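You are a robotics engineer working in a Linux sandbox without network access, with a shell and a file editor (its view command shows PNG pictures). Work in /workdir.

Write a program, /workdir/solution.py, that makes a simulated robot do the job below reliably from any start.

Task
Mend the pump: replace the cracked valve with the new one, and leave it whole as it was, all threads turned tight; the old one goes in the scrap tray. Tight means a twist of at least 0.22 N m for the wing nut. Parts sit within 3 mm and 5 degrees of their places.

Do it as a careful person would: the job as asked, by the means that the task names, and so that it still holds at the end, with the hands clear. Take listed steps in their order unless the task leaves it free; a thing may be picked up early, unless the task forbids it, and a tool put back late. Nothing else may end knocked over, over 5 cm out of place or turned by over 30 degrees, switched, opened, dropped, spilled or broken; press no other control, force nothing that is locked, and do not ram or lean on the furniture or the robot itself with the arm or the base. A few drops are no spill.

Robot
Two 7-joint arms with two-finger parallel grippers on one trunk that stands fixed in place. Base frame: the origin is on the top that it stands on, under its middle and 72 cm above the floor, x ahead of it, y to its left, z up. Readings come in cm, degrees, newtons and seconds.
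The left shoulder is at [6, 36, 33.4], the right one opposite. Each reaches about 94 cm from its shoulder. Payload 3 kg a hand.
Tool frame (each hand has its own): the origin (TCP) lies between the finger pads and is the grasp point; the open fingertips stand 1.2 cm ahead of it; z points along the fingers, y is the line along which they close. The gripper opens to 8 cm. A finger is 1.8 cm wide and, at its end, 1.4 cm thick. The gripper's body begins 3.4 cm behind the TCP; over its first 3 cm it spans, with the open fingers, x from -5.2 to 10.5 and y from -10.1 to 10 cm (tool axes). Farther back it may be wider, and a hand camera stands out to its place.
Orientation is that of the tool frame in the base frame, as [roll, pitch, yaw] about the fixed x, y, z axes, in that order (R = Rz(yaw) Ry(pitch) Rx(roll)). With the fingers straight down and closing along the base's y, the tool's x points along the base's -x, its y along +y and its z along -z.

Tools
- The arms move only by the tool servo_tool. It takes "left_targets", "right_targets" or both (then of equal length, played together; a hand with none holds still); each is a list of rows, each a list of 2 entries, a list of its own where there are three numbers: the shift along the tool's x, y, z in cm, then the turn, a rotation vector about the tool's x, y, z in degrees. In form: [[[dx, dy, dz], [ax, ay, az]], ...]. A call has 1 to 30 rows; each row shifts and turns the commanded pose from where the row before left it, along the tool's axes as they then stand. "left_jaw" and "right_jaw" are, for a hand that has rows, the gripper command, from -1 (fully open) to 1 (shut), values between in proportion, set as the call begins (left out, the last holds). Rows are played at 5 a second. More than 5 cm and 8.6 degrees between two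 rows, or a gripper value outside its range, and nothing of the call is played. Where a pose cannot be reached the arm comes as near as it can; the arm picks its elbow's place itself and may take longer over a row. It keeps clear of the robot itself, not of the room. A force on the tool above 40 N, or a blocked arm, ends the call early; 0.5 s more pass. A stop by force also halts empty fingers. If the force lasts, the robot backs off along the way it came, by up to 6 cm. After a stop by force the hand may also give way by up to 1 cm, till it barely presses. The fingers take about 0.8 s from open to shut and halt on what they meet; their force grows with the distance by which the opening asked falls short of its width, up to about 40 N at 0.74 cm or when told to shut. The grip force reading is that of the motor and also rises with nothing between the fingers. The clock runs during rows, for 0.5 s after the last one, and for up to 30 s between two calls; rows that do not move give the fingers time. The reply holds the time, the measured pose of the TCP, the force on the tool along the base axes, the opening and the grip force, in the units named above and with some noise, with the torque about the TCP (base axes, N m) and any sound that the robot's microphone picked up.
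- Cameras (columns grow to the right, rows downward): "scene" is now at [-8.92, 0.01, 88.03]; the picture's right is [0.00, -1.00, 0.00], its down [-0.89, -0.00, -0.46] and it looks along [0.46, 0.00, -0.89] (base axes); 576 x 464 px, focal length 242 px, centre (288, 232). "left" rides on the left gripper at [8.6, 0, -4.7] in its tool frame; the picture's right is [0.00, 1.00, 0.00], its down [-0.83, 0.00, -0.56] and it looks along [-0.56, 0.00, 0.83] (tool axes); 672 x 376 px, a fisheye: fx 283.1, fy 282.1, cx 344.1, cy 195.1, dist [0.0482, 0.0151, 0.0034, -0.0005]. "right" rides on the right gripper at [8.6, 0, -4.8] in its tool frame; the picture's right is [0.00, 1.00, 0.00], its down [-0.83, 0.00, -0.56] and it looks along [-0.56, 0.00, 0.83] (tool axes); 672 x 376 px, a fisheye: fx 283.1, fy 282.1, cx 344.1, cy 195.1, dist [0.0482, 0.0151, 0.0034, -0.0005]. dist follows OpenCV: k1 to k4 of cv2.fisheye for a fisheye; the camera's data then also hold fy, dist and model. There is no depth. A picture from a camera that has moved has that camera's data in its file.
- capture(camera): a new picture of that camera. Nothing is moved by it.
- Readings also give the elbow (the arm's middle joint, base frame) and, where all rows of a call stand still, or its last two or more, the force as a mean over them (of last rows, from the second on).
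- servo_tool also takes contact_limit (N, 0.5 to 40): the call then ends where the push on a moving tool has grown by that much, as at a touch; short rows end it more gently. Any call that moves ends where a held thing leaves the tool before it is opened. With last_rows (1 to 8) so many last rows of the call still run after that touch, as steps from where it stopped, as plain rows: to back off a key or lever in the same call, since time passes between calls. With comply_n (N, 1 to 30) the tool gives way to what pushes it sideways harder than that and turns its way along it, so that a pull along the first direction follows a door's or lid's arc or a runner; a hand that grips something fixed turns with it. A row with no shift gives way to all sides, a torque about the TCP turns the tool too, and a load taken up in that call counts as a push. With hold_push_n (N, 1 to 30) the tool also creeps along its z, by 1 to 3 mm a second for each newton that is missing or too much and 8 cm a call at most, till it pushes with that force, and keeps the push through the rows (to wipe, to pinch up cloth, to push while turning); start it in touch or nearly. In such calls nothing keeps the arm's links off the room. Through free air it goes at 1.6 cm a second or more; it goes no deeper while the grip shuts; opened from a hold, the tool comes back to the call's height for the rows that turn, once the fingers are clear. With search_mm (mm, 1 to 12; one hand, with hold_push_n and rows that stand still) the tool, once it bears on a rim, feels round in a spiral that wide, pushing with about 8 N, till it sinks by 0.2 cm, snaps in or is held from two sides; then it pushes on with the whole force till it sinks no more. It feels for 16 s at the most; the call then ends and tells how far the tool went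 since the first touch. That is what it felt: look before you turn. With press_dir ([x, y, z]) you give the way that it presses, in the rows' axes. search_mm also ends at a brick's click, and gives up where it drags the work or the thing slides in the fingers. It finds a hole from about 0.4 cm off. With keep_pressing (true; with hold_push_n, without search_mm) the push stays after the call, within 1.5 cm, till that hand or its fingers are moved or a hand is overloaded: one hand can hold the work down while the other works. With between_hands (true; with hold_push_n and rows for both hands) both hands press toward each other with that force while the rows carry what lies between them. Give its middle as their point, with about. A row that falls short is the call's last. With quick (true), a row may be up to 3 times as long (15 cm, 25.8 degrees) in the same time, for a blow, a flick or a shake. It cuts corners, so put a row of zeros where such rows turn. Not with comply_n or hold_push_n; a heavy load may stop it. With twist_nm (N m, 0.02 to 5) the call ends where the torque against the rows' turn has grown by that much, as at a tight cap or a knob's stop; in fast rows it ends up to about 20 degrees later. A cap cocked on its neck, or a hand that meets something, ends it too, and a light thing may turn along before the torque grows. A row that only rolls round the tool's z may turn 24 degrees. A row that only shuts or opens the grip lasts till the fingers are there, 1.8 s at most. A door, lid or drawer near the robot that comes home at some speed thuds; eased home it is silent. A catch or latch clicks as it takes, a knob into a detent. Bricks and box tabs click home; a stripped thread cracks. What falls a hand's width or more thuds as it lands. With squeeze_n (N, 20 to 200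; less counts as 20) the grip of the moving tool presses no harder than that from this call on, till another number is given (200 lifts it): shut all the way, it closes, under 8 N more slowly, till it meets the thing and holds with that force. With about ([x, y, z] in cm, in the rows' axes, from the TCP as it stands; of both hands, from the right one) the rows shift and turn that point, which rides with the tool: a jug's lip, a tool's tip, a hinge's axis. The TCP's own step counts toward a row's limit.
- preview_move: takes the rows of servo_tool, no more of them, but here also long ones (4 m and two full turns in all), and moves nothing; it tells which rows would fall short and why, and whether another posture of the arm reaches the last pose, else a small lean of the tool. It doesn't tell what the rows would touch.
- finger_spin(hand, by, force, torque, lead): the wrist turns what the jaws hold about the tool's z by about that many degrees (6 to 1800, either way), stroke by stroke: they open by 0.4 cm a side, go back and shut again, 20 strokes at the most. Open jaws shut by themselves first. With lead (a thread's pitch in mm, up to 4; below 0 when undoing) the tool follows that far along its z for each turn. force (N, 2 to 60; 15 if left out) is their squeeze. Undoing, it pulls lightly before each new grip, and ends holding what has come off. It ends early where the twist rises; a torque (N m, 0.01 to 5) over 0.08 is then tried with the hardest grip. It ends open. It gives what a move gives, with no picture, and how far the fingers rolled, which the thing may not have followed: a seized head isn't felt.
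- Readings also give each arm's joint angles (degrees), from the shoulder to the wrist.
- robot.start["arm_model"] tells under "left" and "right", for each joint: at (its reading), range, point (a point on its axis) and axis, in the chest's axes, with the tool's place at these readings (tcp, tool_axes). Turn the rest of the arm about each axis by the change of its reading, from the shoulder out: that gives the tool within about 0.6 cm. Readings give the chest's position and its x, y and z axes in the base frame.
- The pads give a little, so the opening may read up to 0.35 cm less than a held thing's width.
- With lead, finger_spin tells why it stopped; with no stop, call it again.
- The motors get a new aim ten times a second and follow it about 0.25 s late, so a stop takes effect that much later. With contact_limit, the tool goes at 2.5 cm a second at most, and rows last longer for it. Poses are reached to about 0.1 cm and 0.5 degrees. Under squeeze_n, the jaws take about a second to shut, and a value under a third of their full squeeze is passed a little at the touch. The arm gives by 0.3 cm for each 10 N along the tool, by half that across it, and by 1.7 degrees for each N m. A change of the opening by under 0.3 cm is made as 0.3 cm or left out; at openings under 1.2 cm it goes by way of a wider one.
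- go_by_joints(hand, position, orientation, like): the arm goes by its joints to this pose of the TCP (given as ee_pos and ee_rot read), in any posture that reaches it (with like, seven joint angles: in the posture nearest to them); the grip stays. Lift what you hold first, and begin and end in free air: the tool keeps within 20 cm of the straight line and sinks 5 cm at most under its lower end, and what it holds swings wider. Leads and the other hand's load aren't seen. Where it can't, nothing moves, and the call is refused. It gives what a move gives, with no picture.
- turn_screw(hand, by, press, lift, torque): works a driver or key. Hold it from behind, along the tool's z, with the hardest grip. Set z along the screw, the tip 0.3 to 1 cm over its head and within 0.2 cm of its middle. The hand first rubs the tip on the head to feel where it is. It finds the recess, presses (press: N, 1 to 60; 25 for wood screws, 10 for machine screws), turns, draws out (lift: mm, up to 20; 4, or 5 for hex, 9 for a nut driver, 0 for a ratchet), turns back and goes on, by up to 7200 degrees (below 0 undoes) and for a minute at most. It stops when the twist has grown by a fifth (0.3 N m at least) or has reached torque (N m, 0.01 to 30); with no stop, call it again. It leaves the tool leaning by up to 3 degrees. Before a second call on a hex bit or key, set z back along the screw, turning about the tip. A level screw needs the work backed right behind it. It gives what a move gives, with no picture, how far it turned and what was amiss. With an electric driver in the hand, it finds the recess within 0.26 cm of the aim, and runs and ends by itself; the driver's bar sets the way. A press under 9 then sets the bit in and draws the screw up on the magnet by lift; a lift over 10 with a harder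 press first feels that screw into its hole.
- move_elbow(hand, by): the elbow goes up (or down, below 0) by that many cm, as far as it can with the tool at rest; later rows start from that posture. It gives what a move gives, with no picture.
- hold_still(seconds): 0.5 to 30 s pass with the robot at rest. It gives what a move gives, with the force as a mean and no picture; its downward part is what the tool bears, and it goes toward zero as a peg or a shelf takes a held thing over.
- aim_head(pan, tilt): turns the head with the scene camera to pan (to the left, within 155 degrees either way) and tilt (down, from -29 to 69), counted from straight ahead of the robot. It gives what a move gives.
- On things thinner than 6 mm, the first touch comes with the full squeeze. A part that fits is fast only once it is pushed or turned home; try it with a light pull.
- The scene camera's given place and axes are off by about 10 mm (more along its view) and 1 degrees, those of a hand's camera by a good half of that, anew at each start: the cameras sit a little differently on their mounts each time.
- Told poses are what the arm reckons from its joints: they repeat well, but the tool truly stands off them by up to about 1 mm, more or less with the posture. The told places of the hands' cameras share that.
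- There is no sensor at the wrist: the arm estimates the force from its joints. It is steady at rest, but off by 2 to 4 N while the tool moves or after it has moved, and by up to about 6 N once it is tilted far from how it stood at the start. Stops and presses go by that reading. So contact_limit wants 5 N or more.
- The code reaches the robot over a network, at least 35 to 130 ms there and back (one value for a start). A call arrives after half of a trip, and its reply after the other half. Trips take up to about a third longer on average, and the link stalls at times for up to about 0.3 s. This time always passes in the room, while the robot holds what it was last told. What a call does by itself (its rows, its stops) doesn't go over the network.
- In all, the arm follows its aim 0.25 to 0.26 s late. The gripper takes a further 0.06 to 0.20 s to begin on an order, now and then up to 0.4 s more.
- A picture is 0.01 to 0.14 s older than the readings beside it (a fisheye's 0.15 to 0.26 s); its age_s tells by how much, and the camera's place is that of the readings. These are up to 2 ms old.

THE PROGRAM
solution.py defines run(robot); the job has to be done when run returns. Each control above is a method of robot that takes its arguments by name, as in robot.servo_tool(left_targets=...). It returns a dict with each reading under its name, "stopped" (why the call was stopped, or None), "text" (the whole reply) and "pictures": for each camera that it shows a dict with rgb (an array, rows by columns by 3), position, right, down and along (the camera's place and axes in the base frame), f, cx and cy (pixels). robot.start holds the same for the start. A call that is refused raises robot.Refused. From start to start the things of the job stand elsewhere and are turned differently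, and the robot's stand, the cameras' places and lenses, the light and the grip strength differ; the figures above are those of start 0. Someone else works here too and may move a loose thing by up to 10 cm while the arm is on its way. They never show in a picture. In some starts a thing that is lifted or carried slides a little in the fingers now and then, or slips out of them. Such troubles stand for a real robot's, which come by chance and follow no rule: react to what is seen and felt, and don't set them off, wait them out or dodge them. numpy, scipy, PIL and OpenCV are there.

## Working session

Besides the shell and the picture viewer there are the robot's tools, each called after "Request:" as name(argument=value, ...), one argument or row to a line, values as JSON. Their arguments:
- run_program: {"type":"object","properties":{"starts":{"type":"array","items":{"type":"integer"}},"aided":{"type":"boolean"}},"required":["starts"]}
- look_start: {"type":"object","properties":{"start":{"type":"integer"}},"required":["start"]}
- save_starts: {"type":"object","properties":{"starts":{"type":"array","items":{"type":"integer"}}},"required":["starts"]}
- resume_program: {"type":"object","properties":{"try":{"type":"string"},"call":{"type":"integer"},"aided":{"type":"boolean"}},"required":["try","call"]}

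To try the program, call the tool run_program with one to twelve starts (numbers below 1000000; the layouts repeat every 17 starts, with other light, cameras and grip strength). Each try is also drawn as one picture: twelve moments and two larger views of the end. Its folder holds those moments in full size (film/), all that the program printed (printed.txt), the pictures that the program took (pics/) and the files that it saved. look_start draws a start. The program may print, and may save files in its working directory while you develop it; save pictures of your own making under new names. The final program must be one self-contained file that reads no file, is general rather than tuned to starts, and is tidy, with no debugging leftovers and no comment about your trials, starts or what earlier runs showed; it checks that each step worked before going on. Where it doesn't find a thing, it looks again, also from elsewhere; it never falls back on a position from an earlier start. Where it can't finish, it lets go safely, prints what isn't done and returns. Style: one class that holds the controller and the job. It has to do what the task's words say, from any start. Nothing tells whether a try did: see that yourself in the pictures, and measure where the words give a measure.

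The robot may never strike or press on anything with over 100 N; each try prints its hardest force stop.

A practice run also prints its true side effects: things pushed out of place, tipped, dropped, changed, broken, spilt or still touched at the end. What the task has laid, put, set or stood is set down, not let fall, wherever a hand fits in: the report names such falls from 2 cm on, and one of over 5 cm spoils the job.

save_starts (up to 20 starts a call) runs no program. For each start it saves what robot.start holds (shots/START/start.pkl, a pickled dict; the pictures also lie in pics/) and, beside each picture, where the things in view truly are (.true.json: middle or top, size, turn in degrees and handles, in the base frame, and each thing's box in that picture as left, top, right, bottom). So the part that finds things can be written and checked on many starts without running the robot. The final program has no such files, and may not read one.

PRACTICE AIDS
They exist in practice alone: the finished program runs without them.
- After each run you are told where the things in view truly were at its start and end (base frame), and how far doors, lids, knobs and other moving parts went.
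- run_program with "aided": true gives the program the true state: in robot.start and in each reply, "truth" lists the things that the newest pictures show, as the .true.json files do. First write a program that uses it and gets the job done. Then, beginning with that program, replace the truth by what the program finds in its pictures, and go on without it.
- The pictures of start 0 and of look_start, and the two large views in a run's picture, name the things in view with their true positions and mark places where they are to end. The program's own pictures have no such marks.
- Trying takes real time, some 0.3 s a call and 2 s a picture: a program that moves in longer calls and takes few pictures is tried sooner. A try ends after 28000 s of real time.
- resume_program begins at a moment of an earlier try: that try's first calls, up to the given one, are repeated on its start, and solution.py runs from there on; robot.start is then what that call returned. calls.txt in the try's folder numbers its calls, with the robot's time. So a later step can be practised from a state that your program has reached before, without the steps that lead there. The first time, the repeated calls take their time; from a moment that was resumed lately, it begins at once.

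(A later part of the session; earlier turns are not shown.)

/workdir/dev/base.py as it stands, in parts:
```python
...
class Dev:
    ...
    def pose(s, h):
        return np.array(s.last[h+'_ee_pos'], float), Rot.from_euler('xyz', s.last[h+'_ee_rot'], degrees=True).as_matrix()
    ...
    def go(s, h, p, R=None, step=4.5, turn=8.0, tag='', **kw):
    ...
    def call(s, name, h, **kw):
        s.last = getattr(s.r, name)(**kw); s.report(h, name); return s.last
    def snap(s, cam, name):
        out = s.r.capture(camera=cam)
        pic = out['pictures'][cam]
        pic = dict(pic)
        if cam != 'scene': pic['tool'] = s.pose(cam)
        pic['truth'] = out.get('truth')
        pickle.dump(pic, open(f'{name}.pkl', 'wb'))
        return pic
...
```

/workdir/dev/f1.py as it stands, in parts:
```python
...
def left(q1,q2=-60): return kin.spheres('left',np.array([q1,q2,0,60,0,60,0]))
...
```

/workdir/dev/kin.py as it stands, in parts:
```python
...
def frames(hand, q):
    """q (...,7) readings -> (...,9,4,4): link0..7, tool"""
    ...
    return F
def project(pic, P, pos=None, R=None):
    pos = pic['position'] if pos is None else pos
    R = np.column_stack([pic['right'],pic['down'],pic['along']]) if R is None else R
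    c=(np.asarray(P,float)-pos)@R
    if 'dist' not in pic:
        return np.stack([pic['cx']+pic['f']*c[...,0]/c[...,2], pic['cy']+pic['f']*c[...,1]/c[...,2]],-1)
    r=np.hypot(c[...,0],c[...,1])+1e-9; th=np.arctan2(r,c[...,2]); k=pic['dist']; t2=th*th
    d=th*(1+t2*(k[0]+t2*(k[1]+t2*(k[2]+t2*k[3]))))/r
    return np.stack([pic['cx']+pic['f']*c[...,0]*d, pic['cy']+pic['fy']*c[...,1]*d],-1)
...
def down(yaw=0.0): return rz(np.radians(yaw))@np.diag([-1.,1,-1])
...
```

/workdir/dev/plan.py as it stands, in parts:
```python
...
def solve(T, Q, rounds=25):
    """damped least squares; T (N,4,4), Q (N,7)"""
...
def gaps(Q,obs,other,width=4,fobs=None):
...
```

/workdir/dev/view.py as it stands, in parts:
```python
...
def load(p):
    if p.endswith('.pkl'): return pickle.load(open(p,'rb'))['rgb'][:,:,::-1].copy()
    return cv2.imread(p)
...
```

```bash
cd /workdir/dev; cat > e9.py <<'E'
import os, sys
sys.path.insert(0,'/workdir/dev')
KIN
def tilt(yaw,a,b): return down(yaw)@Rot.from_rotvec(np.radians([a,b,0])).as_matrix()
def joints(d,h,q):
    T=frames(h,np.array(q,float))[8]; R=T[:3,:3]@(np.diag([1,-1,1.]) if h=='left' else np.eye(3))
    t=time.time()
    try: d.call('go_by_joints',h,hand=h,position=T[:3,3].tolist(),orientation=Rot.from_matrix(R).as_euler('xyz',degrees=True).tolist(),like=[float(x) for x in q])
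    except d.r.Refused as e: print('REFUSED',q,e)
def prev(d,tag,*stops):
    rows=[];frm=d.pose('right')
    for p,R in stops:
        p=np.array(p,float); rows+=d.rows('right',p,R,step=12,turn=40,frm=frm); frm=(p,R)
    t=d.r.preview_move(right_targets=rows)['text']; print('PV',tag,len(rows),t.replace('\n',' ')[:330])
def run(robot):
    d=Dev(robot); v=int(os.getcwd().split('start')[-1])//17
    q=np.array(d.last['left_joint angles'])
    if v==0:
        for q1 in(-30,-62): joints(d,'left',[q1,5,0,105,0,70,0])
        d.snap('scene','sc0')
        d.go('right',[30,0,40],down(60)); d.go('right',[20,5,40],down(120))
        for y in(100,110,120,130):
            for b in(0,-10,-20,-30):
                for a in (0,-10): prev(d,('v14',y,a,b),([3,18,36],tilt(y,a,b)),([0.3,22.4,16],tilt(y,a,b)),([0.3,22.4,2.2],tilt(y,a,b)))
    if v==1:
        d.go('right',[30,0,40],down(60)); d.go('right',[20,0,36],down(90))
        for p in([0,0,14],[0,0,10],[5,0,6],[-4,0,30],[7,0,2],[-6,0,20]): prev(d,('mast',p),([p[0],p[1],36],down(90)),(p,down(90)))
        for y in(0,20,40,140,160,180,200,220):
            for b in (0,20,-20,-35): prev(d,('v13',y,b),([12,2,30],tilt(y,0,b)),([9.6,2,2.2],tilt(y,0,b)))
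        for y in(52,128,232): prev(d,('seat4',y),([12,5,30],down(y)),([12,5,7.5],down(y)))
    if v==2:
        for q1 in(-30,-70,-110): joints(d,'left',[q1,5,0,105,0,70,0])
        d.snap('scene','sc0')
        d.go('right',[30,-10,35],down(60)); d.go('right',[25,-15,30],down(150))
        for y in(90,150,225,285): prev(d,('tray',y),([25,-15,30],down((150+y)/2)),([12,-15,25],down(y)),([6,-20,15],down(y)),([6,-20,3],down(y)))
        for y in(90,150,225): prev(d,('v0',y),([25,-15,30],down((150+y)/2)),([12,-11,20],down(y)),([12,-11,2.2],down(y)))
        joints(d,'right',[57,-10,10,150,-100,10,-79]); d.snap('scene','sc1')
        joints(d,'right',QHI); d.snap('scene','sc2')
        d.go('right',[6,-20,12],down(285),step=3); d.go('right',[6,-20,4],down(285),step=2); d.snap('scene','sc3'); d.snap('right','h')
        d.go('right',[6,-20,22],down(285),step=3)
        joints(d,'right',[60,0,0,130,0,50,-20])
    print('.'+' '*1500+'.')
E
python3 - <<'E'
from f1 import *
q=np.array([[57,13,10,170,-139,4,-79.]])
for z in (3,8,13,18,22):
    q,ok=solve(mk((6,-20,z),down(285))[None],q); print(z,q,ok,gaps(q,[],left(55)))
k=open('kin.py').read(); k=k[k.index('DH ='):k.index('def project')]
open('../solution.py','w').write(open('base.py').read()+open('e9.py').read().replace('KIN',k).replace('QHI',str(q[0].round(1).tolist())))
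E
```

```text
3 [[  57.    12.8   10.5  170.1 -138.9    3.5  -78.7]] [ True] [[ 3.3 35.9  4.8  5.8  4.9]]
8 [[  -3.2  -17.9   70.4  171.  -115.6  -18.7 -101.9]] [False] [[-0.1 32.6  3.8 12.3  6.1]]
13 [[  17.8  -25.9   53.9  171.  -135.6  -30.   -76.5]] [False] [[-0.2 35.6  7.4 16.3  4.8]]
18 [[  43.1  -28.1   33.7  168.6 -155.1  -30.   -51.6]] [False] [[ 1.9 34.6  8.4 19.5  4.6]]
22 [[  55.5  -32.7   23.   164.8 -161.   -30.   -40.9]] [False] [[ 5.2 31.2  7.9 22.9  4.8]]
```

Request:
run_program(
  starts=[0,17,34],
  aided=true,
)

```text
start 0: the program ran to its end; ended at 14 s after 37 calls; force stops 0; side effects: none; picture: runs/011_start0/film.png
truly, at the start (base frame, cm): new valve middle [11.8, -11.1, 1.1], turned -87.0 degrees; pump barrel middle [13.9, 10.0, 12.6], turned -90.0 degrees; pump plunger middle [17.0, 10.0, 17.9], turned -90.0 degrees; wing nut middle [17.0, 16.4, 20.1], turned -90.0 degrees; wing nut middle [17.0, 3.6, 20.1], turned -90.0 degrees; scrap top [21.5, -23.0, 0.4], turned -92.0 degrees; leaflet middle [47.8, 32.5, 13.3], turned -83.0 degrees
truly, at the end (base frame, cm): new valve middle [11.8, -11.1, 1.1], turned -87.0 degrees; pump barrel middle [13.9, 10.0, 12.6], turned -90.0 degrees; pump plunger middle [17.0, 10.0, 17.9], turned -90.0 degrees; wing nut middle [17.0, 16.4, 20.1], turned -90.0 degrees; wing nut middle [17.0, 3.6, 20.1], turned -90.0 degrees; scrap top [21.5, -23.0, 0.4], turned -92.0 degrees
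 hand would fall short: row 3, 4, 5, 6 (row 3: the arm would meet the other arm; short by 5.9 cm and 0.0 degrees; no clear posture reaches the last pose from here)
PV ('v14', 130, -10, -20) 6 right hand would fall short: row 3, 4, 5, 6 (row 3: the arm would meet the other arm; short by 8.9 cm and 0.0 degrees; no clear posture reaches the last pose from here; it does with the tool turned by [28.0, -2.0, -11.0] degrees about the base axes)
PV ('v14', 130, 0, -30) 6 right hand would fall short: row 4, 5, 6 (row 4: the arm would meet the robot's body; short by 0.4 cm and 0.0 degrees; no clear posture reaches the last pose from here; it does with the tool turned by [17.0, -20.0, -15.0] degrees about the base axes)
PV ('v14', 130, -10, -30) 6 right hand would fall short: row 3, 4, 5, 6 (row 3: the arm would meet the other arm; short by 7.9 cm and 0.0 degrees; no clear posture reaches the last pose from here; it does with the tool turned by [27.0, -1.0, -14.0] degrees about the base axes)
.                                                                                                                                                                                                                                                                                                                                                                                                                                                                                                                                                                                                                                                                                                                                                                                                                                                                                                                                                                                                                                                                                                                                                                                                                                                                                                                                                                                                                                                          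                                                                                                  .

start 17: the program ran to its end; ended at 7 s after 43 calls; force stops 0; side effects: none; picture: runs/011_start17/film.png
truly, at the start (base frame, cm): new valve middle [11.8, -11.1, 1.1], turned -87.0 degrees; pump barrel middle [13.9, 10.0, 12.6], turned -90.0 degrees; pump plunger middle [17.0, 10.0, 17.9], turned -90.0 degrees; wing nut middle [17.0, 16.4, 20.1], turned -90.0 degrees; wing nut middle [17.0, 3.6, 20.1], turned -90.0 degrees; scrap top [21.5, -23.0, 0.4], turned -92.0 degrees; leaflet middle [47.8, 32.5, 13.3], turned -83.0 degrees
truly, at the end (base frame, cm): new valve middle [11.8, -11.1, 1.1], turned -87.0 degrees; pump barrel middle [13.9, 10.0, 12.6], turned -90.0 degrees; pump plunger middle [17.0, 10.0, 17.9], turned -90.0 degrees; wing nut middle [17.0, 16.4, 20.1], turned -90.0 degrees; wing nut middle [17.0, 3.6, 20.1], turned -90.0 degrees; scrap top [21.5, -23.0, 0.4], turned -92.0 degrees; leaflet middle [47.8, 32.5, 13.3], turned -83.0 degrees; scrap tray middle [21.5, -23.0, 1.1], turned -92.0 degrees
, -20) 6 every row is in reach
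PV ('v13', 180, -35) 6 every row is in reach
PV ('v13', 200, 0) 6 every row is in reach
PV ('v13', 200, 20) 6 right hand would fall short: row 6 (row 6: the arm would meet the robot's body; short by 3.8 cm and 0.0 degrees; no clear posture reaches the last pose from here; it does with the tool turned by [-13.0, 7.0, -4.0] degrees about the base axes)
PV ('v13', 200, -20) 6 every row is in reach
PV ('v13', 200, -35) 6 every row is in reach
PV ('v13', 220, 0) 7 every row is in reach
PV ('v13', 220, 20) 7 right hand would fall short: row 7 (row 7: the arm would meet the robot's body; short by 1.6 cm and 0.0 degrees; no clear posture reaches the last pose from here; it does with the tool turned by [-10.0, 12.0, 0.0] degrees about the base axes)
PV ('v13', 220, -20) 7 every row is in reach
PV ('v13', 220, -35) 7 every row is in reach
PV ('seat4', 52) 3 every row is in reach
PV ('seat4', 128) 3 every row is in reach
PV ('seat4', 232) 6 every row is in reach
.                                                                                                                                                                                                                                                                                                                                                                                                                                                                                                                                                                                                                                                                                                                                                                                                                                                                                                                                                                                                                                                                                                                                                                                                                                                                                                                                                                                                                                                                                         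                                                                   .

start 34: the program ran to its end; ended at 26 s after 23 calls; force stops 3, the hardest at 60 N; side effects: gp body is still touched; picture: runs/011_start34/film.png
truly, at the start (base frame, cm): new valve middle [11.8, -11.1, 1.1], turned -87.0 degrees; pump barrel middle [13.9, 10.0, 12.6], turned -90.0 degrees; pump plunger middle [17.0, 10.0, 17.9], turned -90.0 degrees; wing nut middle [17.0, 16.4, 20.1], turned -90.0 degrees; wing nut middle [17.0, 3.6, 20.1], turned -90.0 degrees; scrap top [21.5, -23.0, 0.4], turned -92.0 degrees; leaflet middle [47.8, 32.5, 13.3], turned -83.0 degrees
truly, at the end (base frame, cm): new valve middle [11.8, -11.1, 1.1], turned -87.0 degrees; pump barrel middle [13.9, 10.1, 12.6], turned -89.0 degrees; pump plunger middle [17.0, 10.2, 17.9], turned 61.0 degrees; wing nut middle [17.0, 16.4, 20.1], turned -90.0 degrees; wing nut middle [17.0, 3.6, 20.1], turned -86.0 degrees; scrap top [21.5, -23.0, 0.4], turned -92.0 degrees; scrap tray middle [21.5, -23.0, 1.1], turned -92.0 degrees; leaflet middle [47.8, 32.5, 13.3], turned -83.0 degrees
, -19.94, 16.88] rot [180.0, -0.3, 105.0] F [-0.6, -0.5, -0.8] T [0.0, -0.02, -0.13] w 7.6 gf 0.0 q [57.4, -21.8, 23.9, 168.1, -163.6, -32.7, -39.1] stopped None pics []
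     TEXT: ['right hand out of reach, approached as far as the arm can: row 3 (row 3: joint 5, 6 at its end (1 is at the shoulder); short by 2.6 cm and 0.0 degrees)', "right joints allow a turn about the tool's z of: [90.0, -70.0]", 'stops so far: 3, the hardest at 60 N']
go_by_joints right t 26.1 pos [15.08, 4.71, 21.0] rot [-169.1, -33.1, 41.4] F [0.8, -1.2, 5.6] T [0.05, -0.21, -0.14] w 7.6 gf 0.1 q [54.3, -12.7, 12.7, 158.0, -94.4, 1.1, -63.0] stopped stopped (right hand): the force on the tool passed its limit at 40 N (the readings are from after the stop); the commanded pose is now the measured one pics []
     TEXT: ['stops so far: 4, the hardest at 60 N', 'stopped (right hand): the force on the tool passed its limit at 40 N (the readings are from after the stop); the commanded pose is now the measured one']
.                                                                                                                                                                                                                                                                                                                                                                                                                                                                                                                                                                                                                                                                                                                                                                                                                                                                                                                                                                                                                                                                                                                                                                                                                                                                                                                                                                                                                                                                                                                                                            .
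```

```bash
cd /workdir; f(){ grep PV $1 | sed 's/right hand would fall short: //; s/the arm would meet //; s/ and 0.0 degrees//; s/no clear posture reaches the last pose from here/NOPOST/; s/it does with the tool turned by/turn/; s/ degrees about the base axes//; s/every row is in reach/OK/; s/^PV //' | cut -c1-130; }; f runs/011_start0/printed.txt; f runs/011_start17/printed.txt | awk '/OK/{printf "%s; ",$0;next}{print}'; f runs/011_start34/printed.txt; grep -h "^go_by\|^ right\|REFUS" runs/011_start34/printed.txt | sed 's/F \[.*gf [0-9.]*//' | cut -c1-200
```

```text
('v14', 100, 0, 0) 6 row 5, 6 (row 5: the robot's body; short by 1.7 cm; NOPOST; turn [30.0, 5.0, 0.0])
('v14', 100, -10, 0) 6 row 4, 5, 6 (row 4: the other arm; short by 10.5 cm; NOPOST; turn [29.0, 5.0, -5.0])
('v14', 100, 0, -10) 6 row 3, 4, 5, 6 (row 3: the robot's body; short by 4.6 cm; NOPOST; turn [9.0, 12.0, 2.0])
('v14', 100, -10, -10) 6 row 5, 6 (row 5: the robot's body; short by 1.3 cm; NOPOST; turn [15.0, 3.0, -3.0])
('v14', 100, 0, -20) 6 row 3, 4, 5, 6 (row 3: the robot's body; short by 5.3 cm; another posture of the arm reaches the last pose)
('v14', 100, -10, -20) 6 OK
('v14', 100, 0, -30) 6 row 3, 4, 5, 6 (row 3: the robot's body; short by 4.2 cm; another posture of the arm reaches the last pose)
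('v14', 100, -10, -30) 6 row 3, 4, 5, 6 (row 3: the robot's body; short by 4.0 cm; another posture of the arm reaches the last pos
('v14', 110, 0, 0) 6 row 3, 4, 5, 6 (row 3: the other arm; short by 0.7 cm; NOPOST; turn [28.0, 10.0, 0.0])
('v14', 110, -10, 0) 6 row 3, 4, 5, 6 (row 3: the other arm; short by 4.6 cm; NOPOST; turn [28.0, 10.0, -5.0])
('v14', 110, 0, -10) 6 row 3, 4, 5, 6 (row 3: the robot's body; short by 4.6 cm; NOPOST; turn [14.0, 5.0, 0.0])
('v14', 110, -10, -10) 6 row 4, 5, 6 (row 4: the other arm; short by 8.9 cm; NOPOST; turn [14.0, 5.0, -3.0])
('v14', 110, 0, -20) 6 row 3, 4, 5, 6 (row 3: the robot's body; short by 4.4 cm; another posture of the arm reaches the last pose)
('v14', 110, -10, -20) 6 row 5, 6 (row 5: the robot's body; short by 3.7 cm; NOPOST; turn [4.0, -13.0, -5.0])
('v14', 110, 0, -30) 6 row 3, 4, 5, 6 (row 3: the robot's body; short by 4.6 cm; another posture of the arm reaches the last pose)
('v14', 110, -10, -30) 6 OK
('v14', 120, 0, 0) 6 row 3, 4, 5, 6 (row 3: the other arm; short by 6.0 cm; NOPOST; turn [29.0, -8.0, 0.0])
('v14', 120, -10, 0) 6 row 3, 4, 5, 6 (row 3: the other arm; short by 8.5 cm; NOPOST)
('v14', 120, 0, -10) 6 row 3, 5, 6 (row 3: the other arm; short by 2.3 cm; NOPOST; turn [15.0, -26.0, -5.0])
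('v14', 120, -10, -10) 6 row 3, 4, 5, 6 (row 3: the other arm; short by 6.9 cm; NOPOST; turn [28.0, -8.0, -7.0])
('v14', 120, 0, -20) 6 row 3, 4, 5, 6 (row 3: the robot's body; short by 3.5 cm; NOPOST; turn [14.0, -3.0, -4.0])
('v14', 120, -10, -20) 6 row 4, 5, 6 (row 4: the robot's body; short by 1.0 cm; NOPOST; turn [13.0, -25.0, -10.0])
('v14', 120, 0, -30) 6 row 3, 4, 5, 6 (row 3: the robot's body; short by 3.9 cm; NOPOST; turn [6.0, -11.0, -7.0])
('v14', 120, -10, -30) 6 row 4, 5, 6 (row 4: the robot's body; short by 0.9 cm; NOPOST; turn [6.0, -12.0, -7.0])
('v14', 130, 0, 0) 6 row 3, 4, 5, 6 (row 3: the other arm; short by 7.9 cm; NOPOST)
('v14', 130, -10, 0) 6 row 3, 4, 5, 6 (row 3: the other arm; short by 10.3 cm; NOPOST)
('v14', 130, 0, -10) 6 row 3, 4, 5, 6 (row 3: the other arm; short by 7.0 cm; NOPOST)
('v14', 130, -10, -10) 6 row 3, 4, 5, 6 (row 3: the other arm; short by 9.6 cm; NOPOST)
('v14', 130, 0, -20) 6 row 3, 4, 5, 6 (row 3: the other arm; short by 5.9 cm; NOPOST)
('v14', 130, -10, -20) 6 row 3, 4, 5, 6 (row 3: the other arm; short by 8.9 cm; NOPOST; turn [28.0, -2.0, -11.0])
('v14', 130, 0, -30) 6 row 4, 5, 6 (row 4: the robot's body; short by 0.4 cm; NOPOST; turn [17.0, -20.0, -15.0])
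('v14', 130, -10, -30) 6 row 3, 4, 5, 6 (row 3: the other arm; short by 7.9 cm; NOPOST; turn [27.0, -1.0, -14.0])
('mast', [0, 0, 14]) 4 row 2, 3, 4 (row 2: the robot's body; short by 5.3 cm; NOPOST)
('mast', [0, 0, 10]) 5 row 2, 3, 4, 5 (row 2: the robot's body; short by 5.3 cm; NOPOST)
('mast', [5, 0, 6]) 5 row 2, 3, 4, 5 (row 2: the robot's body; short by 0.3 cm; NOPOST)
('mast', [-4, 0, 30]) 3 row 2, 3 (row 2: the robot's body; short by 9.2 cm; NOPOST)
('mast', [7, 0, 2]) 5 row 3, 4, 5 (row 3: the robot's body; short by 3.3 cm; NOPOST)
('mast', [-6, 0, 20]) 5 row 2, 3, 4, 5 (row 2: the robot's body; short by 2.6 cm; NOPOST)
('v13', 0, 0) 6 row 5, 6 (row 5: the robot's body; short by 1.2 cm; NOPOST; turn [-30.0, 0.0, 0.0])
('v13', 0, 20) 6 OK; ('v13', 0, -20) 6 row 4, 5, 6 (row 4: the robot's body; short by 0.4 cm; NOPOST)
('v13', 0, -35) 6 row 4, 5, 6 (row 4: the robot's body; short by 7.0 cm; NOPOST)
('v13', 20, 0) 5 row 4, 5 (row 4: the robot's body; short by 0.7 cm; NOPOST; turn [-10.0, 28.0, 0.0])
('v13', 20, 20) 5 OK; ('v13', 20, -20) 5 row 4, 5 (row 4: the robot's body; short by 8.1 cm; NOPOST)
('v13', 20, -35) 5 row 3, 4, 5 (row 3: the robot's body; short by 1.9 cm; NOPOST)
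('v13', 40, 0) 5 OK; ('v13', 40, 20) 5 OK; ('v13', 40, -20) 5 row 5 (row 5: the robot's body; short by 1.6 cm; NOPOST; turn [-10.0, 12.0, 0.0])
('v13', 40, -35) 5 row 5 (row 5: the robot's body; short by 5.1 cm; NOPOST; turn [-19.0, 23.0, 0.0])
('v13', 140, 0) 5 row 5 (row 5: the robot's body; short by 0.7 cm; NOPOST; turn [-11.0, 10.0, 0.0])
('v13', 140, 20) 5 row 4, 5 (row 4: the robot's body; short by 3.2 cm; NOPOST; turn [19.0, 23.0, 0.0])
('v13', 140, -20) 5 OK; ('v13', 140, -35) 5 OK; ('v13', 160, 0) 5 OK; ('v13', 160, 20) 5 row 5 (row 5: the robot's body; short by 0.4 cm; NOPOST; turn [-6.0, 13.0, -4.0])
('v13', 160, -20) 5 OK; ('v13', 160, -35) 5 OK; ('v13', 180, 0) 6 OK; ('v13', 180, 20) 6 row 6 (row 6: the robot's body; short by 3.9 cm; NOPOST; turn [-10.0, 11.0, -4.0])
('v13', 180, -20) 6 OK; ('v13', 180, -35) 6 OK; ('v13', 200, 0) 6 OK; ('v13', 200, 20) 6 row 6 (row 6: the robot's body; short by 3.8 cm; NOPOST; turn [-13.0, 7.0, -4.0])
('v13', 200, -20) 6 OK; ('v13', 200, -35) 6 OK; ('v13', 220, 0) 7 OK; ('v13', 220, 20) 7 row 7 (row 7: the robot's body; short by 1.6 cm; NOPOST; turn [-10.0, 12.0, 0.0])
('v13', 220, -20) 7 OK; ('v13', 220, -35) 7 OK; ('seat4', 52) 3 OK; ('seat4', 128) 3 OK; ('seat4', 232) 6 OK; ('tray', 90) 6 row 4, 5, 6 (row 4: joint 2, 4 at its end (1 is at the shoulder); short by 6.2 cm; NOPOST)
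('tray', 150) 6 row 4, 5, 6 (row 4: joint 2, 4 at its end (1 is at the shoulder); short by 6.2 cm; NOPOST; turn [-29.0, -8.0, 0.0]
('tray', 225) 6 row 4, 5, 6 (row 4: joint 2, 4 at its end (1 is at the shoulder); short by 6.2 cm; NOPOST; turn [-15.0, 0.0, 0.0])
('tray', 285) 7 row 5, 6, 7 (row 5: joint 2, 4 at its end (1 is at the shoulder); short by 6.2 cm; another posture of the arm reac
('v0', 90) 5 OK
('v0', 150) 5 OK
('v0', 225) 5 OK
go_by_joints left t 1.8 pos [56.79, 65.37, 38.06] rot [180.0, -0.1, -149.9]  q [-30.2, 5.0, 0.2, 105.0, 0.0, 70.1, 0.0] stopped None pics []
go_by_joints left t 3.9 pos [25.98, 91.15, 38.08] rot [179.9, 0.0, -109.9]  q [-64.5, 5.1, -5.8, 105.0, 0.5, 70.1, -0.3] stopped None pics []
go_by_joints left t 6.5 pos [-13.99, 91.22, 38.0] rot [-180.0, 0.1, -70.1]  q [-103.3, 5.1, -6.8, 105.1, 0.6, 69.8, -0.4] stopped None pics []
 right t 8.8 pos [29.89, -10.05, 34.97] rot [-179.8, 0.0, -119.9]  q [34.4, -36.8, 11.7, 150.0, 7.4, 66.4, -19.3] stopped None pics []
 right t 11.8 pos [25.09, -14.99, 30.07] rot [-179.8, 0.3, -30.0]  q [54.7, -49.6, -7.1, 165.4, -5.7, 64.0, -97.4] stopped None pics []
go_by_joints right t 15.4 pos [22.4, 9.06, 26.3] rot [171.7, -44.0, 60.1]  q [55.1, -12.1, 9.2, 149.8, -96.3, 9.7, -79.3] stopped stopped (right hand): the force on the tool passed its limit at 60 N (
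go_by_joints right t 16.9 pos [17.55, 7.67, 27.0] rot [172.6, -44.8, 69.8]  q [56.6, -16.6, 10.0, 152.3, -107.6, 2.9, -72.9] stopped stopped (right hand): the force on the tool passed its limit at 43 
 right t 21.1 pos [6.0, -19.92, 11.92] rot [179.9, -0.4, 105.0]  q [40.5, -12.0, 39.3, 169.3, -158.2, -21.0, -46.3] stopped None pics []
 right t 21.9 pos [5.98, -19.91, 11.93] rot [180.0, -0.3, 105.0]  q [40.4, -12.0, 39.4, 169.3, -158.1, -21.1, -46.3] stopped stopped in row 1 (right hand): the arm was blocked (arm near the robot's bo
 right t 23.5 pos [6.05, -19.94, 16.88] rot [180.0, -0.3, 105.0]  q [57.4, -21.8, 23.9, 168.1, -163.6, -32.7, -39.1] stopped None pics []
go_by_joints right t 26.1 pos [15.08, 4.71, 21.0] rot [-169.1, -33.1, 41.4]  q [54.3, -12.7, 12.7, 158.0, -94.4, 1.1, -63.0] stopped stopped (right hand): the force on the tool passed its limit at 40 
```

```bash
cd /workdir
cd dev; cat > f4.py <<'E'
from f1 import *
import re
def log(p):
    out=[]
    for l in open(p):
        m=re.search(r' right t .* pos (\[.*?\]) rot (\[.*?\]) .* q (\[.*?\]) stopped',l)
        if m and not l.startswith('go_by'): out.append([np.array(eval(x)) for x in m.groups()])
    return out
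for f in('010_start0','005_start0','011_start34'):
    Lg=log(f'../runs/{f}/printed.txt'); 
    for (p0,r0,q0),(p1,r1,q1) in zip(Lg,Lg[1:]):
        R0,R1=[Rot.from_euler('xyz',r,degrees=True) for r in(r0,r1)]; rv=(R0.inv()*R1).as_rotvec()
        if np.linalg.norm(p1-p0)<12 and np.linalg.norm(rv)<0.5: continue
        q=q0[None]
        for t in np.linspace(0,1,13)[1:]: q,ok=solve(mk(p0+t*(p1-p0),(R0*Rot.from_rotvec(rv*t)).as_matrix())[None],q,5)
        print(f,p1.round(),'dyaw',round(np.degrees(rv[2])),'q3',q0[2],'->',q1[2],'err',(q[0]-q1).round())
E
python3 f4.py | cut -c1-130 | awk 'NR%2==0'
```

```text
010_start0 [17. 10. 39.] dyaw 0 q3 31.3 -> 28.5 err [ 0.  0. -0.  0. -0. -0.  0.]
010_start0 [ 42. -20.  17.] dyaw 1 q3 -5.1 -> -6.1 err [ 0. -0. -0.  0. -0. -0.  0.]
010_start0 [20.  4. 30.] dyaw 0 q3 -4.8 -> 22.0 err [-2. -0.  2. -0.  1.  0. -1.]
010_start0 [32. -2. 30.] dyaw 58 q3 15.8 -> 12.1 err [ 0.  0. -0.  0. -0. -0.  0.]
010_start0 [32. -2.  6.] dyaw 80 q3 9.7 -> -5.4 err [-1.  0.  1.  0. -1. -0.  1.]
010_start0 [20. 16. 30.] dyaw 0 q3 -11.8 -> 2.6 err [ 2.  0. -2. -0.  0. -0.  0.]
010_start0 [32.  6. 30.] dyaw 55 q3 2.7 -> -4.6 err [ 2. -0. -2. -0. -0. -0.  0.]
010_start0 [32.  6. 30.] dyaw 0 q3 -4.6 -> -4.5 err [ 3. -0. -3. -0. -0.  0.  0.]
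010_start0 [17. 10. 24.] dyaw -42 q3 7.1 -> 5.5 err [ 1.  0. -1. -0. -0. -0.  0.]
010_start0 [48. -0. 36.] dyaw 0 q3 0.8 -> -17.2 err [ 3. -0. -3.  0. -0. -0.  0.]
010_start0 [48. -0. 30.] dyaw 42 q3 -18.7 -> -19.9 err [ 1.  0. -2. -0.  0.  0. -0.]
010_start0 [17. 10. 25.] dyaw -38 q3 -1.2 -> -3.1 err [ 1. -0. -1.  0. -0. -0.  0.]
010_start0 [ 28. -10.  28.] dyaw 0 q3 -2.6 -> -18.1 err [-2.  0.  2.  0.  1. -0. -1.]
010_start0 [ 28. -10.  28.] dyaw -1 q3 -20.2 -> -25.4 err [ 2. -1. -2. -0. -1.  0.  1.]
010_start0 [17. 10. 10.] dyaw 0 q3 -11.8 -> -12.2 err [-1. -0.  1.  0. -1.  0.  1.]
005_start0 [42. -7. 44.] dyaw -78 q3 4.4 -> -53.6 err [-1.  1.  1. -0.  2.  1. -2.]
011_start34 [  6. -20.  12.] dyaw -135 q3 -7.1 -> 39.3 err [  37.  -84.  -48.    2.  150.  110. -154.]
```

```bash
mkdir -p /workdir/src; cd /workdir/src
cat > a_shapes.py <<'E'
"""Mends the rain barrel pump with the right arm.

The pump is taken apart (plunger, wing nuts, barrel), the cracked valve goes into the scrap tray,
the new one into the seat, and the pump is put together again in the leaflet's order.

Things are found by their colour and then located by fitting the edges of simple solid models to the
pictures. Moves are checked against a model of both arms and of what stands on the table before they
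are played. Lengths are in cm, angles in degrees, and poses are 4x4 matrices in the base frame.
"""
from collections import namedtuple

import cv2
import numpy as np
from scipy.spatial import ConvexHull
from scipy.spatial.transform import Rotation

# ------------------------------------------------------------------------------------------ poses


def pose(x=0.0, y=0.0, z=0.0, rx=0.0, ry=0.0, rz=0.0):
    """A pose from a shift and a rotation vector."""
    out = np.eye(4)
    out[:3, :3] = Rotation.from_rotvec([rx, ry, rz], degrees=True).as_matrix()
    out[:3, 3] = x, y, z
    return out


def twist(frame):
    """The shift and the rotation vector of a pose, as six numbers."""
    return np.r_[frame[:3, 3], Rotation.from_matrix(frame[:3, :3]).as_rotvec(degrees=True)]


def inv(frame):
    return np.linalg.inv(frame)


def apply(frame, points):
    """Points given in a frame (or in each of several frames), in the frame's parent."""
    turned = np.asarray(points, float) @ np.swapaxes(frame[..., :3, :3], -1, -2)
    return turned + (frame[:3, 3] if frame.ndim == 2 else frame[..., None, :3, 3])


def unit(vectors):
    return vectors / (np.linalg.norm(vectors, axis=-1, keepdims=True) + 1e-12)


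def bearing(vector):
    return np.degrees(np.arctan2(vector[1], vector[0]))


def wrap(angle, period=360.0):
    return (angle + period / 2) % period - period / 2


def tilt_of(frame):
    return np.degrees(np.arccos(np.clip(frame[2, 2], -1, 1)))


def hand_at(point, yaw, pitch=0.0, roll=0.0):
    """Fingers down at a point, the camera looking toward yaw; pitch leans about the closing axis."""
    return pose(*point[:3], rz=yaw) @ pose(ry=180) @ pose(rx=roll, ry=pitch)


# ----------------------------------------------------------------------------------------- models
# The pump's frame lies on the table under the barrel: x runs through the tie rods, y along the spout.
# A loose part has its origin in the middle of its underside.

ROD_X, ROD_TOP = 6.4, 20.33
SEAT_Z, BARREL_Z, NUT_Z, PLUNGER_Z, HEAD_TOP = 5.0, 5.4, 18.9, 9.9, 19.9

Piece = namedtuple('Piece', 'corners edges sides planes colour')


def piece(corners, colour=None):
    """A convex piece: its edges, the two faces at each edge, and all its faces."""
    hull = ConvexHull(corners)
    faces = hull.equations
    found = np.array([(triangle[k - 1], triangle[k - 2], i, other)
                      for i, triangle in enumerate(hull.simplices)
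                      for k, other in enumerate(hull.neighbors[i])
                      if other > i and faces[i, :3] @ faces[other, :3] < 0.9999])
    return Piece(corners[hull.vertices], corners[found[:, :2]], faces[found[:, 2:]],
                 np.unique(faces.round(5), axis=0), colour)


def drum(radius, bottom, top, x=0.0, y=0.0, sides=32):
    angles = np.arange(sides) * 2 * np.pi / sides
    radius *= 1 + np.pi ** 2 / (3 * sides ** 2)
    return np.array([(x + radius * np.cos(a), y + radius * np.sin(a), z) for z in (bottom, top) for a in angles])


def block(xs, ys, zs):
    return np.array([(x, y, z) for x in xs for y in ys for z in zs], float)


def hole(radius, z, x=0.0):
    """The rim of a hole, drawn on the face at height z."""
    return piece(drum(radius, z - 0.03, z + 0.002, x))


def placed(model, frame):
    return [piece(apply(frame, part.corners), part.colour) for part in model]


WING = ((0.75, 0.3), (1.47, 0.8), (1.89, 1.98), (1.63, 2.35), (1.13, 2.35), (0.75, 1.1))
MODELS = {
    'foot': [piece(block((-9.46, 9.46), (-5.46, 5.46), (0, 1.74)), 'wood'),
             piece(drum(4.58, 1.74, 2.3), 'green'),
             piece(np.vstack([block((-x, x), (-y, y), (4.27, 4.96))
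                              for x, y in ((1.2, 3.03), (7.36, 1.29), (7.74, 0.8))]), 'green'),
             piece(drum(3.45, 4.96, 5.84), 'green'), hole(2.61, 5.84),
             *(piece(drum(0.4, 5.4, ROD_TOP, x, sides=16)) for x in (-ROD_X, ROD_X))],
    'barrel': [piece(drum(2.5, 0, 11.0), 'brass'),
               piece(drum(3.08, 11.0, 14.5), 'green'), hole(2.48, 14.5),
               piece(block((-7.85, 7.85), (-1.36, 1.36), (12.58, 13.5)), 'green'),
               *(hole(0.51, 13.5, x) for x in (-ROD_X, ROD_X)),
               piece(drum(0.81, 2.5, 8.4, y=12.2, sides=16)[:, [0, 2, 1]], 'green'),
               piece(drum(0.78, 9.4, 12.2, y=8.4, sides=16), 'green')],
    'plunger': [piece(drum(2.12, 0, 1.5), 'leather'), piece(drum(0.3, 1.5, 14.5, sides=12)),
                piece(drum(3.0, 10.0, 10.37), 'green'),
                piece(np.r_[drum(0.9, -3.3, 3.3, x=15.15, sides=20),
                            drum(0.6, -3.6, 3.6, x=15.15, sides=20)][:, ::-1], 'wood')],
    'nut': [piece(drum(0.85, 0, 1.1, sides=24), 'brass'), hole(0.4, 1.1),
            *(piece(np.array([(side * x, y, z) for x, z in WING for y in (-0.19, 0.19)]), 'brass')
              for side in (-1, 1))],
    'old valve': [piece(drum(2.5, 0, 0.4), 'rubber'), piece(drum(1.29, 0.4, 1.91), 'rust')],
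    'new valve': [piece(drum(2.5, 0, 0.4), 'orange'), piece(drum(1.29, 0.4, 1.91))],
    'tray': [piece(np.vstack([drum(0.9, 0, 2.15, x, y, 16) for x in (-5.05, 5.05) for y in (-4.0, 4.0)]), 'steel')],
    'leaflet': [piece(np.r_[block((-21, 21), (-9.6, 9.6), (0,)), block((-21, 21), (-0.1, 0.1), (26.5,))], 'paper')],
    'finger': [piece(block((-0.95, 0.95), (0, 1.5), (-0.7, 1.25))),
               piece(np.r_[block((-1, 1), (0.8, 1.8), (-0.6,)), block((-1.1, 1.1), (1.4, 3.0), (-3.4,))])],
}
E
cat > b_vision.py <<'E'

# ----------------------------------------------------------------------------------------- vision

View = namedtuple('View', 'camera lens image told tool width')
Outline = namedtuple('Outline', 'points pixels normals')


def project(lens, points):
    """Pixels of points in the camera's frame, and whether they are in the picture."""
    across = np.hypot(points[..., 0], points[..., 1]) + 1e-9
    angle = np.arctan2(across, points[..., 2])
    if 'dist' in lens:
        scale = angle * np.polyval([*lens['dist'][::-1], 1], angle * angle) / across
    else:
        scale = 1 / np.maximum(points[..., 2], 1e-3)
    pixels = points[..., :2] * scale[..., None] * (lens['f'], lens.get('fy', lens['f'])) + (lens['cx'], lens['cy'])
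    size = np.array(lens['rgb'].shape[1::-1])
    return pixels, (angle < 1.03) & ((pixels > 3) & (pixels < size - 4)).all(-1)


def covered(model, eye, points):
    """Which points the model hides from the eye (all in the model's frame)."""
    out = np.zeros(len(points), bool)
    for part in model:
        normals, offsets = part.planes[:, :3], part.planes[:, 3] + 0.02
        start, end = normals @ eye + offsets, points @ normals.T + offsets
        cross = start / (start - end + 1e-12)
        out |= np.where(end < start, cross, 0).max(1).clip(0) < np.where(end < start, 1, cross).min(1).clip(max=1)
    return out


def outline(model, frame, lens, camera, screens, spacing=4.0):
    """Evenly spaced points on the model's visible edges; screens are (model, pose) that may hide them."""
    to_camera = inv(camera) @ frame
    eye = inv(to_camera)[:, 3]
    edges = []
    for part in model:
        facing = part.sides @ eye > 0
        crease = (part.sides[:, 0, :3] * part.sides[:, 1, :3]).sum(1) < 0.7
        edges.append(part.edges[(facing.sum(1) == 1) | (facing.all(1) & crease)])
    edges = np.concatenate(edges)
    rays = unit(edges - eye[:3])
    run = np.r_[0, np.cumsum(np.linalg.norm(rays[:, 1] - rays[:, 0], axis=1)) * lens['f'] / spacing]
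    at = np.interp(np.arange(0.5, run[-1]), run, np.arange(len(run)))
    chosen = edges[at.astype(int)]
    along = chosen[:, 1] - chosen[:, 0]
    points = chosen[:, 0] + along * (at % 1)[:, None]
    pixels, seen = project(lens, apply(to_camera, points))
    for screen, where in [(model, frame), *screens]:
        seen[seen] = ~covered(screen, (inv(where) @ camera)[:3, 3], apply(inv(where) @ frame, points[seen]))
    tangents = unit(project(lens, apply(to_camera, points + 0.01 * unit(along)))[0] - pixels)
    return Outline(points[seen], pixels[seen], tangents[seen][:, ::-1] * (1, -1))


def nearest_edges(image, line, reach):
    """For each point of an outline: how far across it the picture has an edge, and that edge's contrast."""
    steps = np.arange(-reach - 1.5, reach + 1.6, 0.5)
    profile = 0
    for aside in (-1.2, 0, 1.2):
        start = line.pixels + aside * line.normals[:, ::-1] * (1, -1)
        grid = (start[:, None] + steps[:, None] * line.normals[:, None]).astype(np.float32)
        profile = profile + cv2.remap(image, grid, None, cv2.INTER_CUBIC, borderMode=cv2.BORDER_REPLICATE) / 3
    slope = np.linalg.norm(profile[:, 4:] - profile[:, :-4], axis=2)
    contrast = (slope / (np.linalg.norm(profile[:, 4:] + profile[:, :-4], axis=2) / 2 + 30))[:, 1:-1]
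    before, here, after, steps = slope[:, :-2], slope[:, 1:-1], slope[:, 2:], steps[3:-3]
    contrast = contrast * ((here >= before) & (here > after))
    best = np.arange(len(here)), (contrast.clip(max=0.3) * np.exp(-0.5 * (steps / (0.6 * reach)) ** 2)).argmax(1)
    bend = np.minimum(before[best] - 2 * here[best] + after[best], -1e-6)
    return steps[best[1]] + 0.25 * ((before[best] - after[best]) / bend).clip(-1, 1), contrast[best]
E
cat > /tmp/col.py <<'E'
import pickle,json,sys
exec(open('/workdir/src/a_shapes.py').read()+open('/workdir/src/b_vision.py').read())
np.set_printoptions(precision=2,suppress=True,linewidth=200)
def told(p):
    T=np.eye(4); T[:3,:3]=np.column_stack([p['right'],p['down'],p['along']]); T[:3,3]=p['position']; return T
def fit(model,T,pics,sig,mount,ms,reaches):
    T0=T; d=np.zeros(12); d[6:]=mount
    for reach in reaches:
        H=np.diag(1/np.r_[sig,ms]**2); b=-H@np.r_[d[:6],d[6:]]; good=n=0
        for p in pics:
            T=T0@pose(*d[:6]); C=told(p)@pose(*d[6:]); ln=outline(model,T,p,C,[])
            if not len(ln.points): continue
            off,c=nearest_edges(p['img'],ln,reach); M=inv(C)@T; X=apply(M,ln.points)
            D=np.stack([((project(p,X+1e-4*e)[0]-ln.pixels)*ln.normals).sum(1)/1e-4 for e in np.eye(3)],1); Dm=D@M[:3,:3]
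            J=np.c_[Dm,np.radians(np.cross(ln.points,Dm)),-D,-np.radians(np.cross(X,D))]
            sc=max(0.6,reach/3); w=np.clip((c-0.03)/0.15,0,1)/(1+(off/sc)**2)**2/sc**2/3
            H+=J.T@(J*w[:,None]); b+=J.T@(w*off); good+=((np.abs(off)<1.2)&(c>0.06)).sum(); n+=len(off)
        d+=np.linalg.solve(H,b)
    return T0@pose(*d[:6]),d[6:],good/n
PUMP=MODELS['foot']+placed(MODELS['barrel'],pose(z=5.4))+placed(MODELS['plunger'],pose(z=9.9))
ims=[]
for s,c in((1,(12,15)),(4,(12,5)),(12,(17,20)),(14,(12,15))):
    pics=[pickle.load(open(f'/workdir/runs/008_start{s}/c{i}.pkl','rb')) for i in range(5)]
    for p in pics: p['img']=cv2.GaussianBlur(p['rgb'].astype(np.float32),(0,0),0.6)
    for k in range(3):
        T,m,q=fit(PUMP,pose(c[0]+np.random.randn()*.4,c[1]+np.random.randn()*.4,rz=90+np.random.randn()*3),pics,[2,2,1e-3,1e-3,1e-3,10],np.zeros(6),[.6]*6,[14,14,10,10,7,7,5,5,3,3,2,2])
        print(s,twist(T),m,round(q,2))
    print([p['tool'][0] for p in pics])
    for p in pics[::2]:
        im=p['rgb'][:,:,::-1].copy()
        for u in outline(PUMP,T,p,told(p)@pose(*m),[]).pixels: cv2.circle(im,tuple(np.round(u*16).astype(int)),8,(255,0,255),-1,cv2.LINE_AA,4)
        ims.append(im[:,50:620])
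cv2.imwrite('/tmp/a.png',np.vstack([np.hstack(ims[i:i+3]) for i in range(0,len(ims),3)]))
E
time python3 /tmp/col.py
```

```text
1 [11.96 14.54  0.   -0.    0.   90.15] [-0.5  -0.29  0.82 -0.46  0.04 -0.04] 0.84
1 [12.68 14.09 -0.    0.   -0.   91.86] [-0.2   0.55 -0.6   0.26 -0.62 -0.22] 0.24
1 [12.29 14.4   0.    0.   -0.   90.23] [ 0.04  0.21  1.07 -0.   -0.92 -0.65] 0.64
[array([26.01,  6.99, 41.94]), array([16.85, 14.37, 33.84]), array([16.89, 14.37, 33.87]), array([16.89, 14.37, 33.88]), array([16.89, 14.37, 33.87])]
4 [11.47  4.26  0.   -0.   -0.   92.15] [-0.1  -0.28  0.9  -0.36  0.88 -1.52] 0.49
4 [12.27  5.21 -0.    0.    0.   90.87] [-0.09 -0.16 -0.2  -1.02 -0.64  0.59] 0.37
4 [12.1   4.92  0.    0.   -0.   86.63] [ 0.09  0.12  0.19  0.12 -0.69  0.77] 0.39
[array([26.03, -3.  , 41.98]), array([15.91,  4.88, 32.94]), array([12.06,  5.03, 31.05]), array([ 9.98,  4.01, 33.09]), array([11.95,  0.98, 29.99])]
12 [17.03 19.57 -0.   -0.    0.   89.96] [-0.48 -0.12 -0.27 -0.3  -0.16 -0.06] 0.8
12 [17.02 19.54 -0.   -0.    0.   89.98] [-0.53 -0.13 -0.28 -0.28 -0.12 -0.06] 0.81
12 [17.03 19.57 -0.   -0.    0.   89.96] [-0.49 -0.12 -0.27 -0.3  -0.15 -0.05] 0.8
[array([30.91, 12.04, 42.01]), array([21.1 , 20.03, 33.01]), array([21.12, 20.01, 33.  ]), array([21.12, 20.01, 33.01]), array([21.12, 20.01, 33.  ])]
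14 [12.28 14.96  0.   -0.   -0.   86.45] [0.12 0.33 0.35 0.39 0.21 0.46] 0.45
14 [11.74 14.6  -0.    0.    0.   90.47] [-0.05 -0.18 -0.01 -0.07  0.78 -0.01] 0.69
14 [12.07 14.93  0.   -0.   -0.   90.41] [ 0.12  0.18  0.28 -0.08  0.69 -0.  ] 0.81
[array([25.94,  7.  , 41.98]), array([16.02, 15.03, 33.02]), array([15.42, 15.01, 32.75]), array([15.42, 15.01, 32.76]), array([11.99, 11.01, 29.88])]
real	0m6.524s
user	0m6.601s
sys	0m0.076s
```

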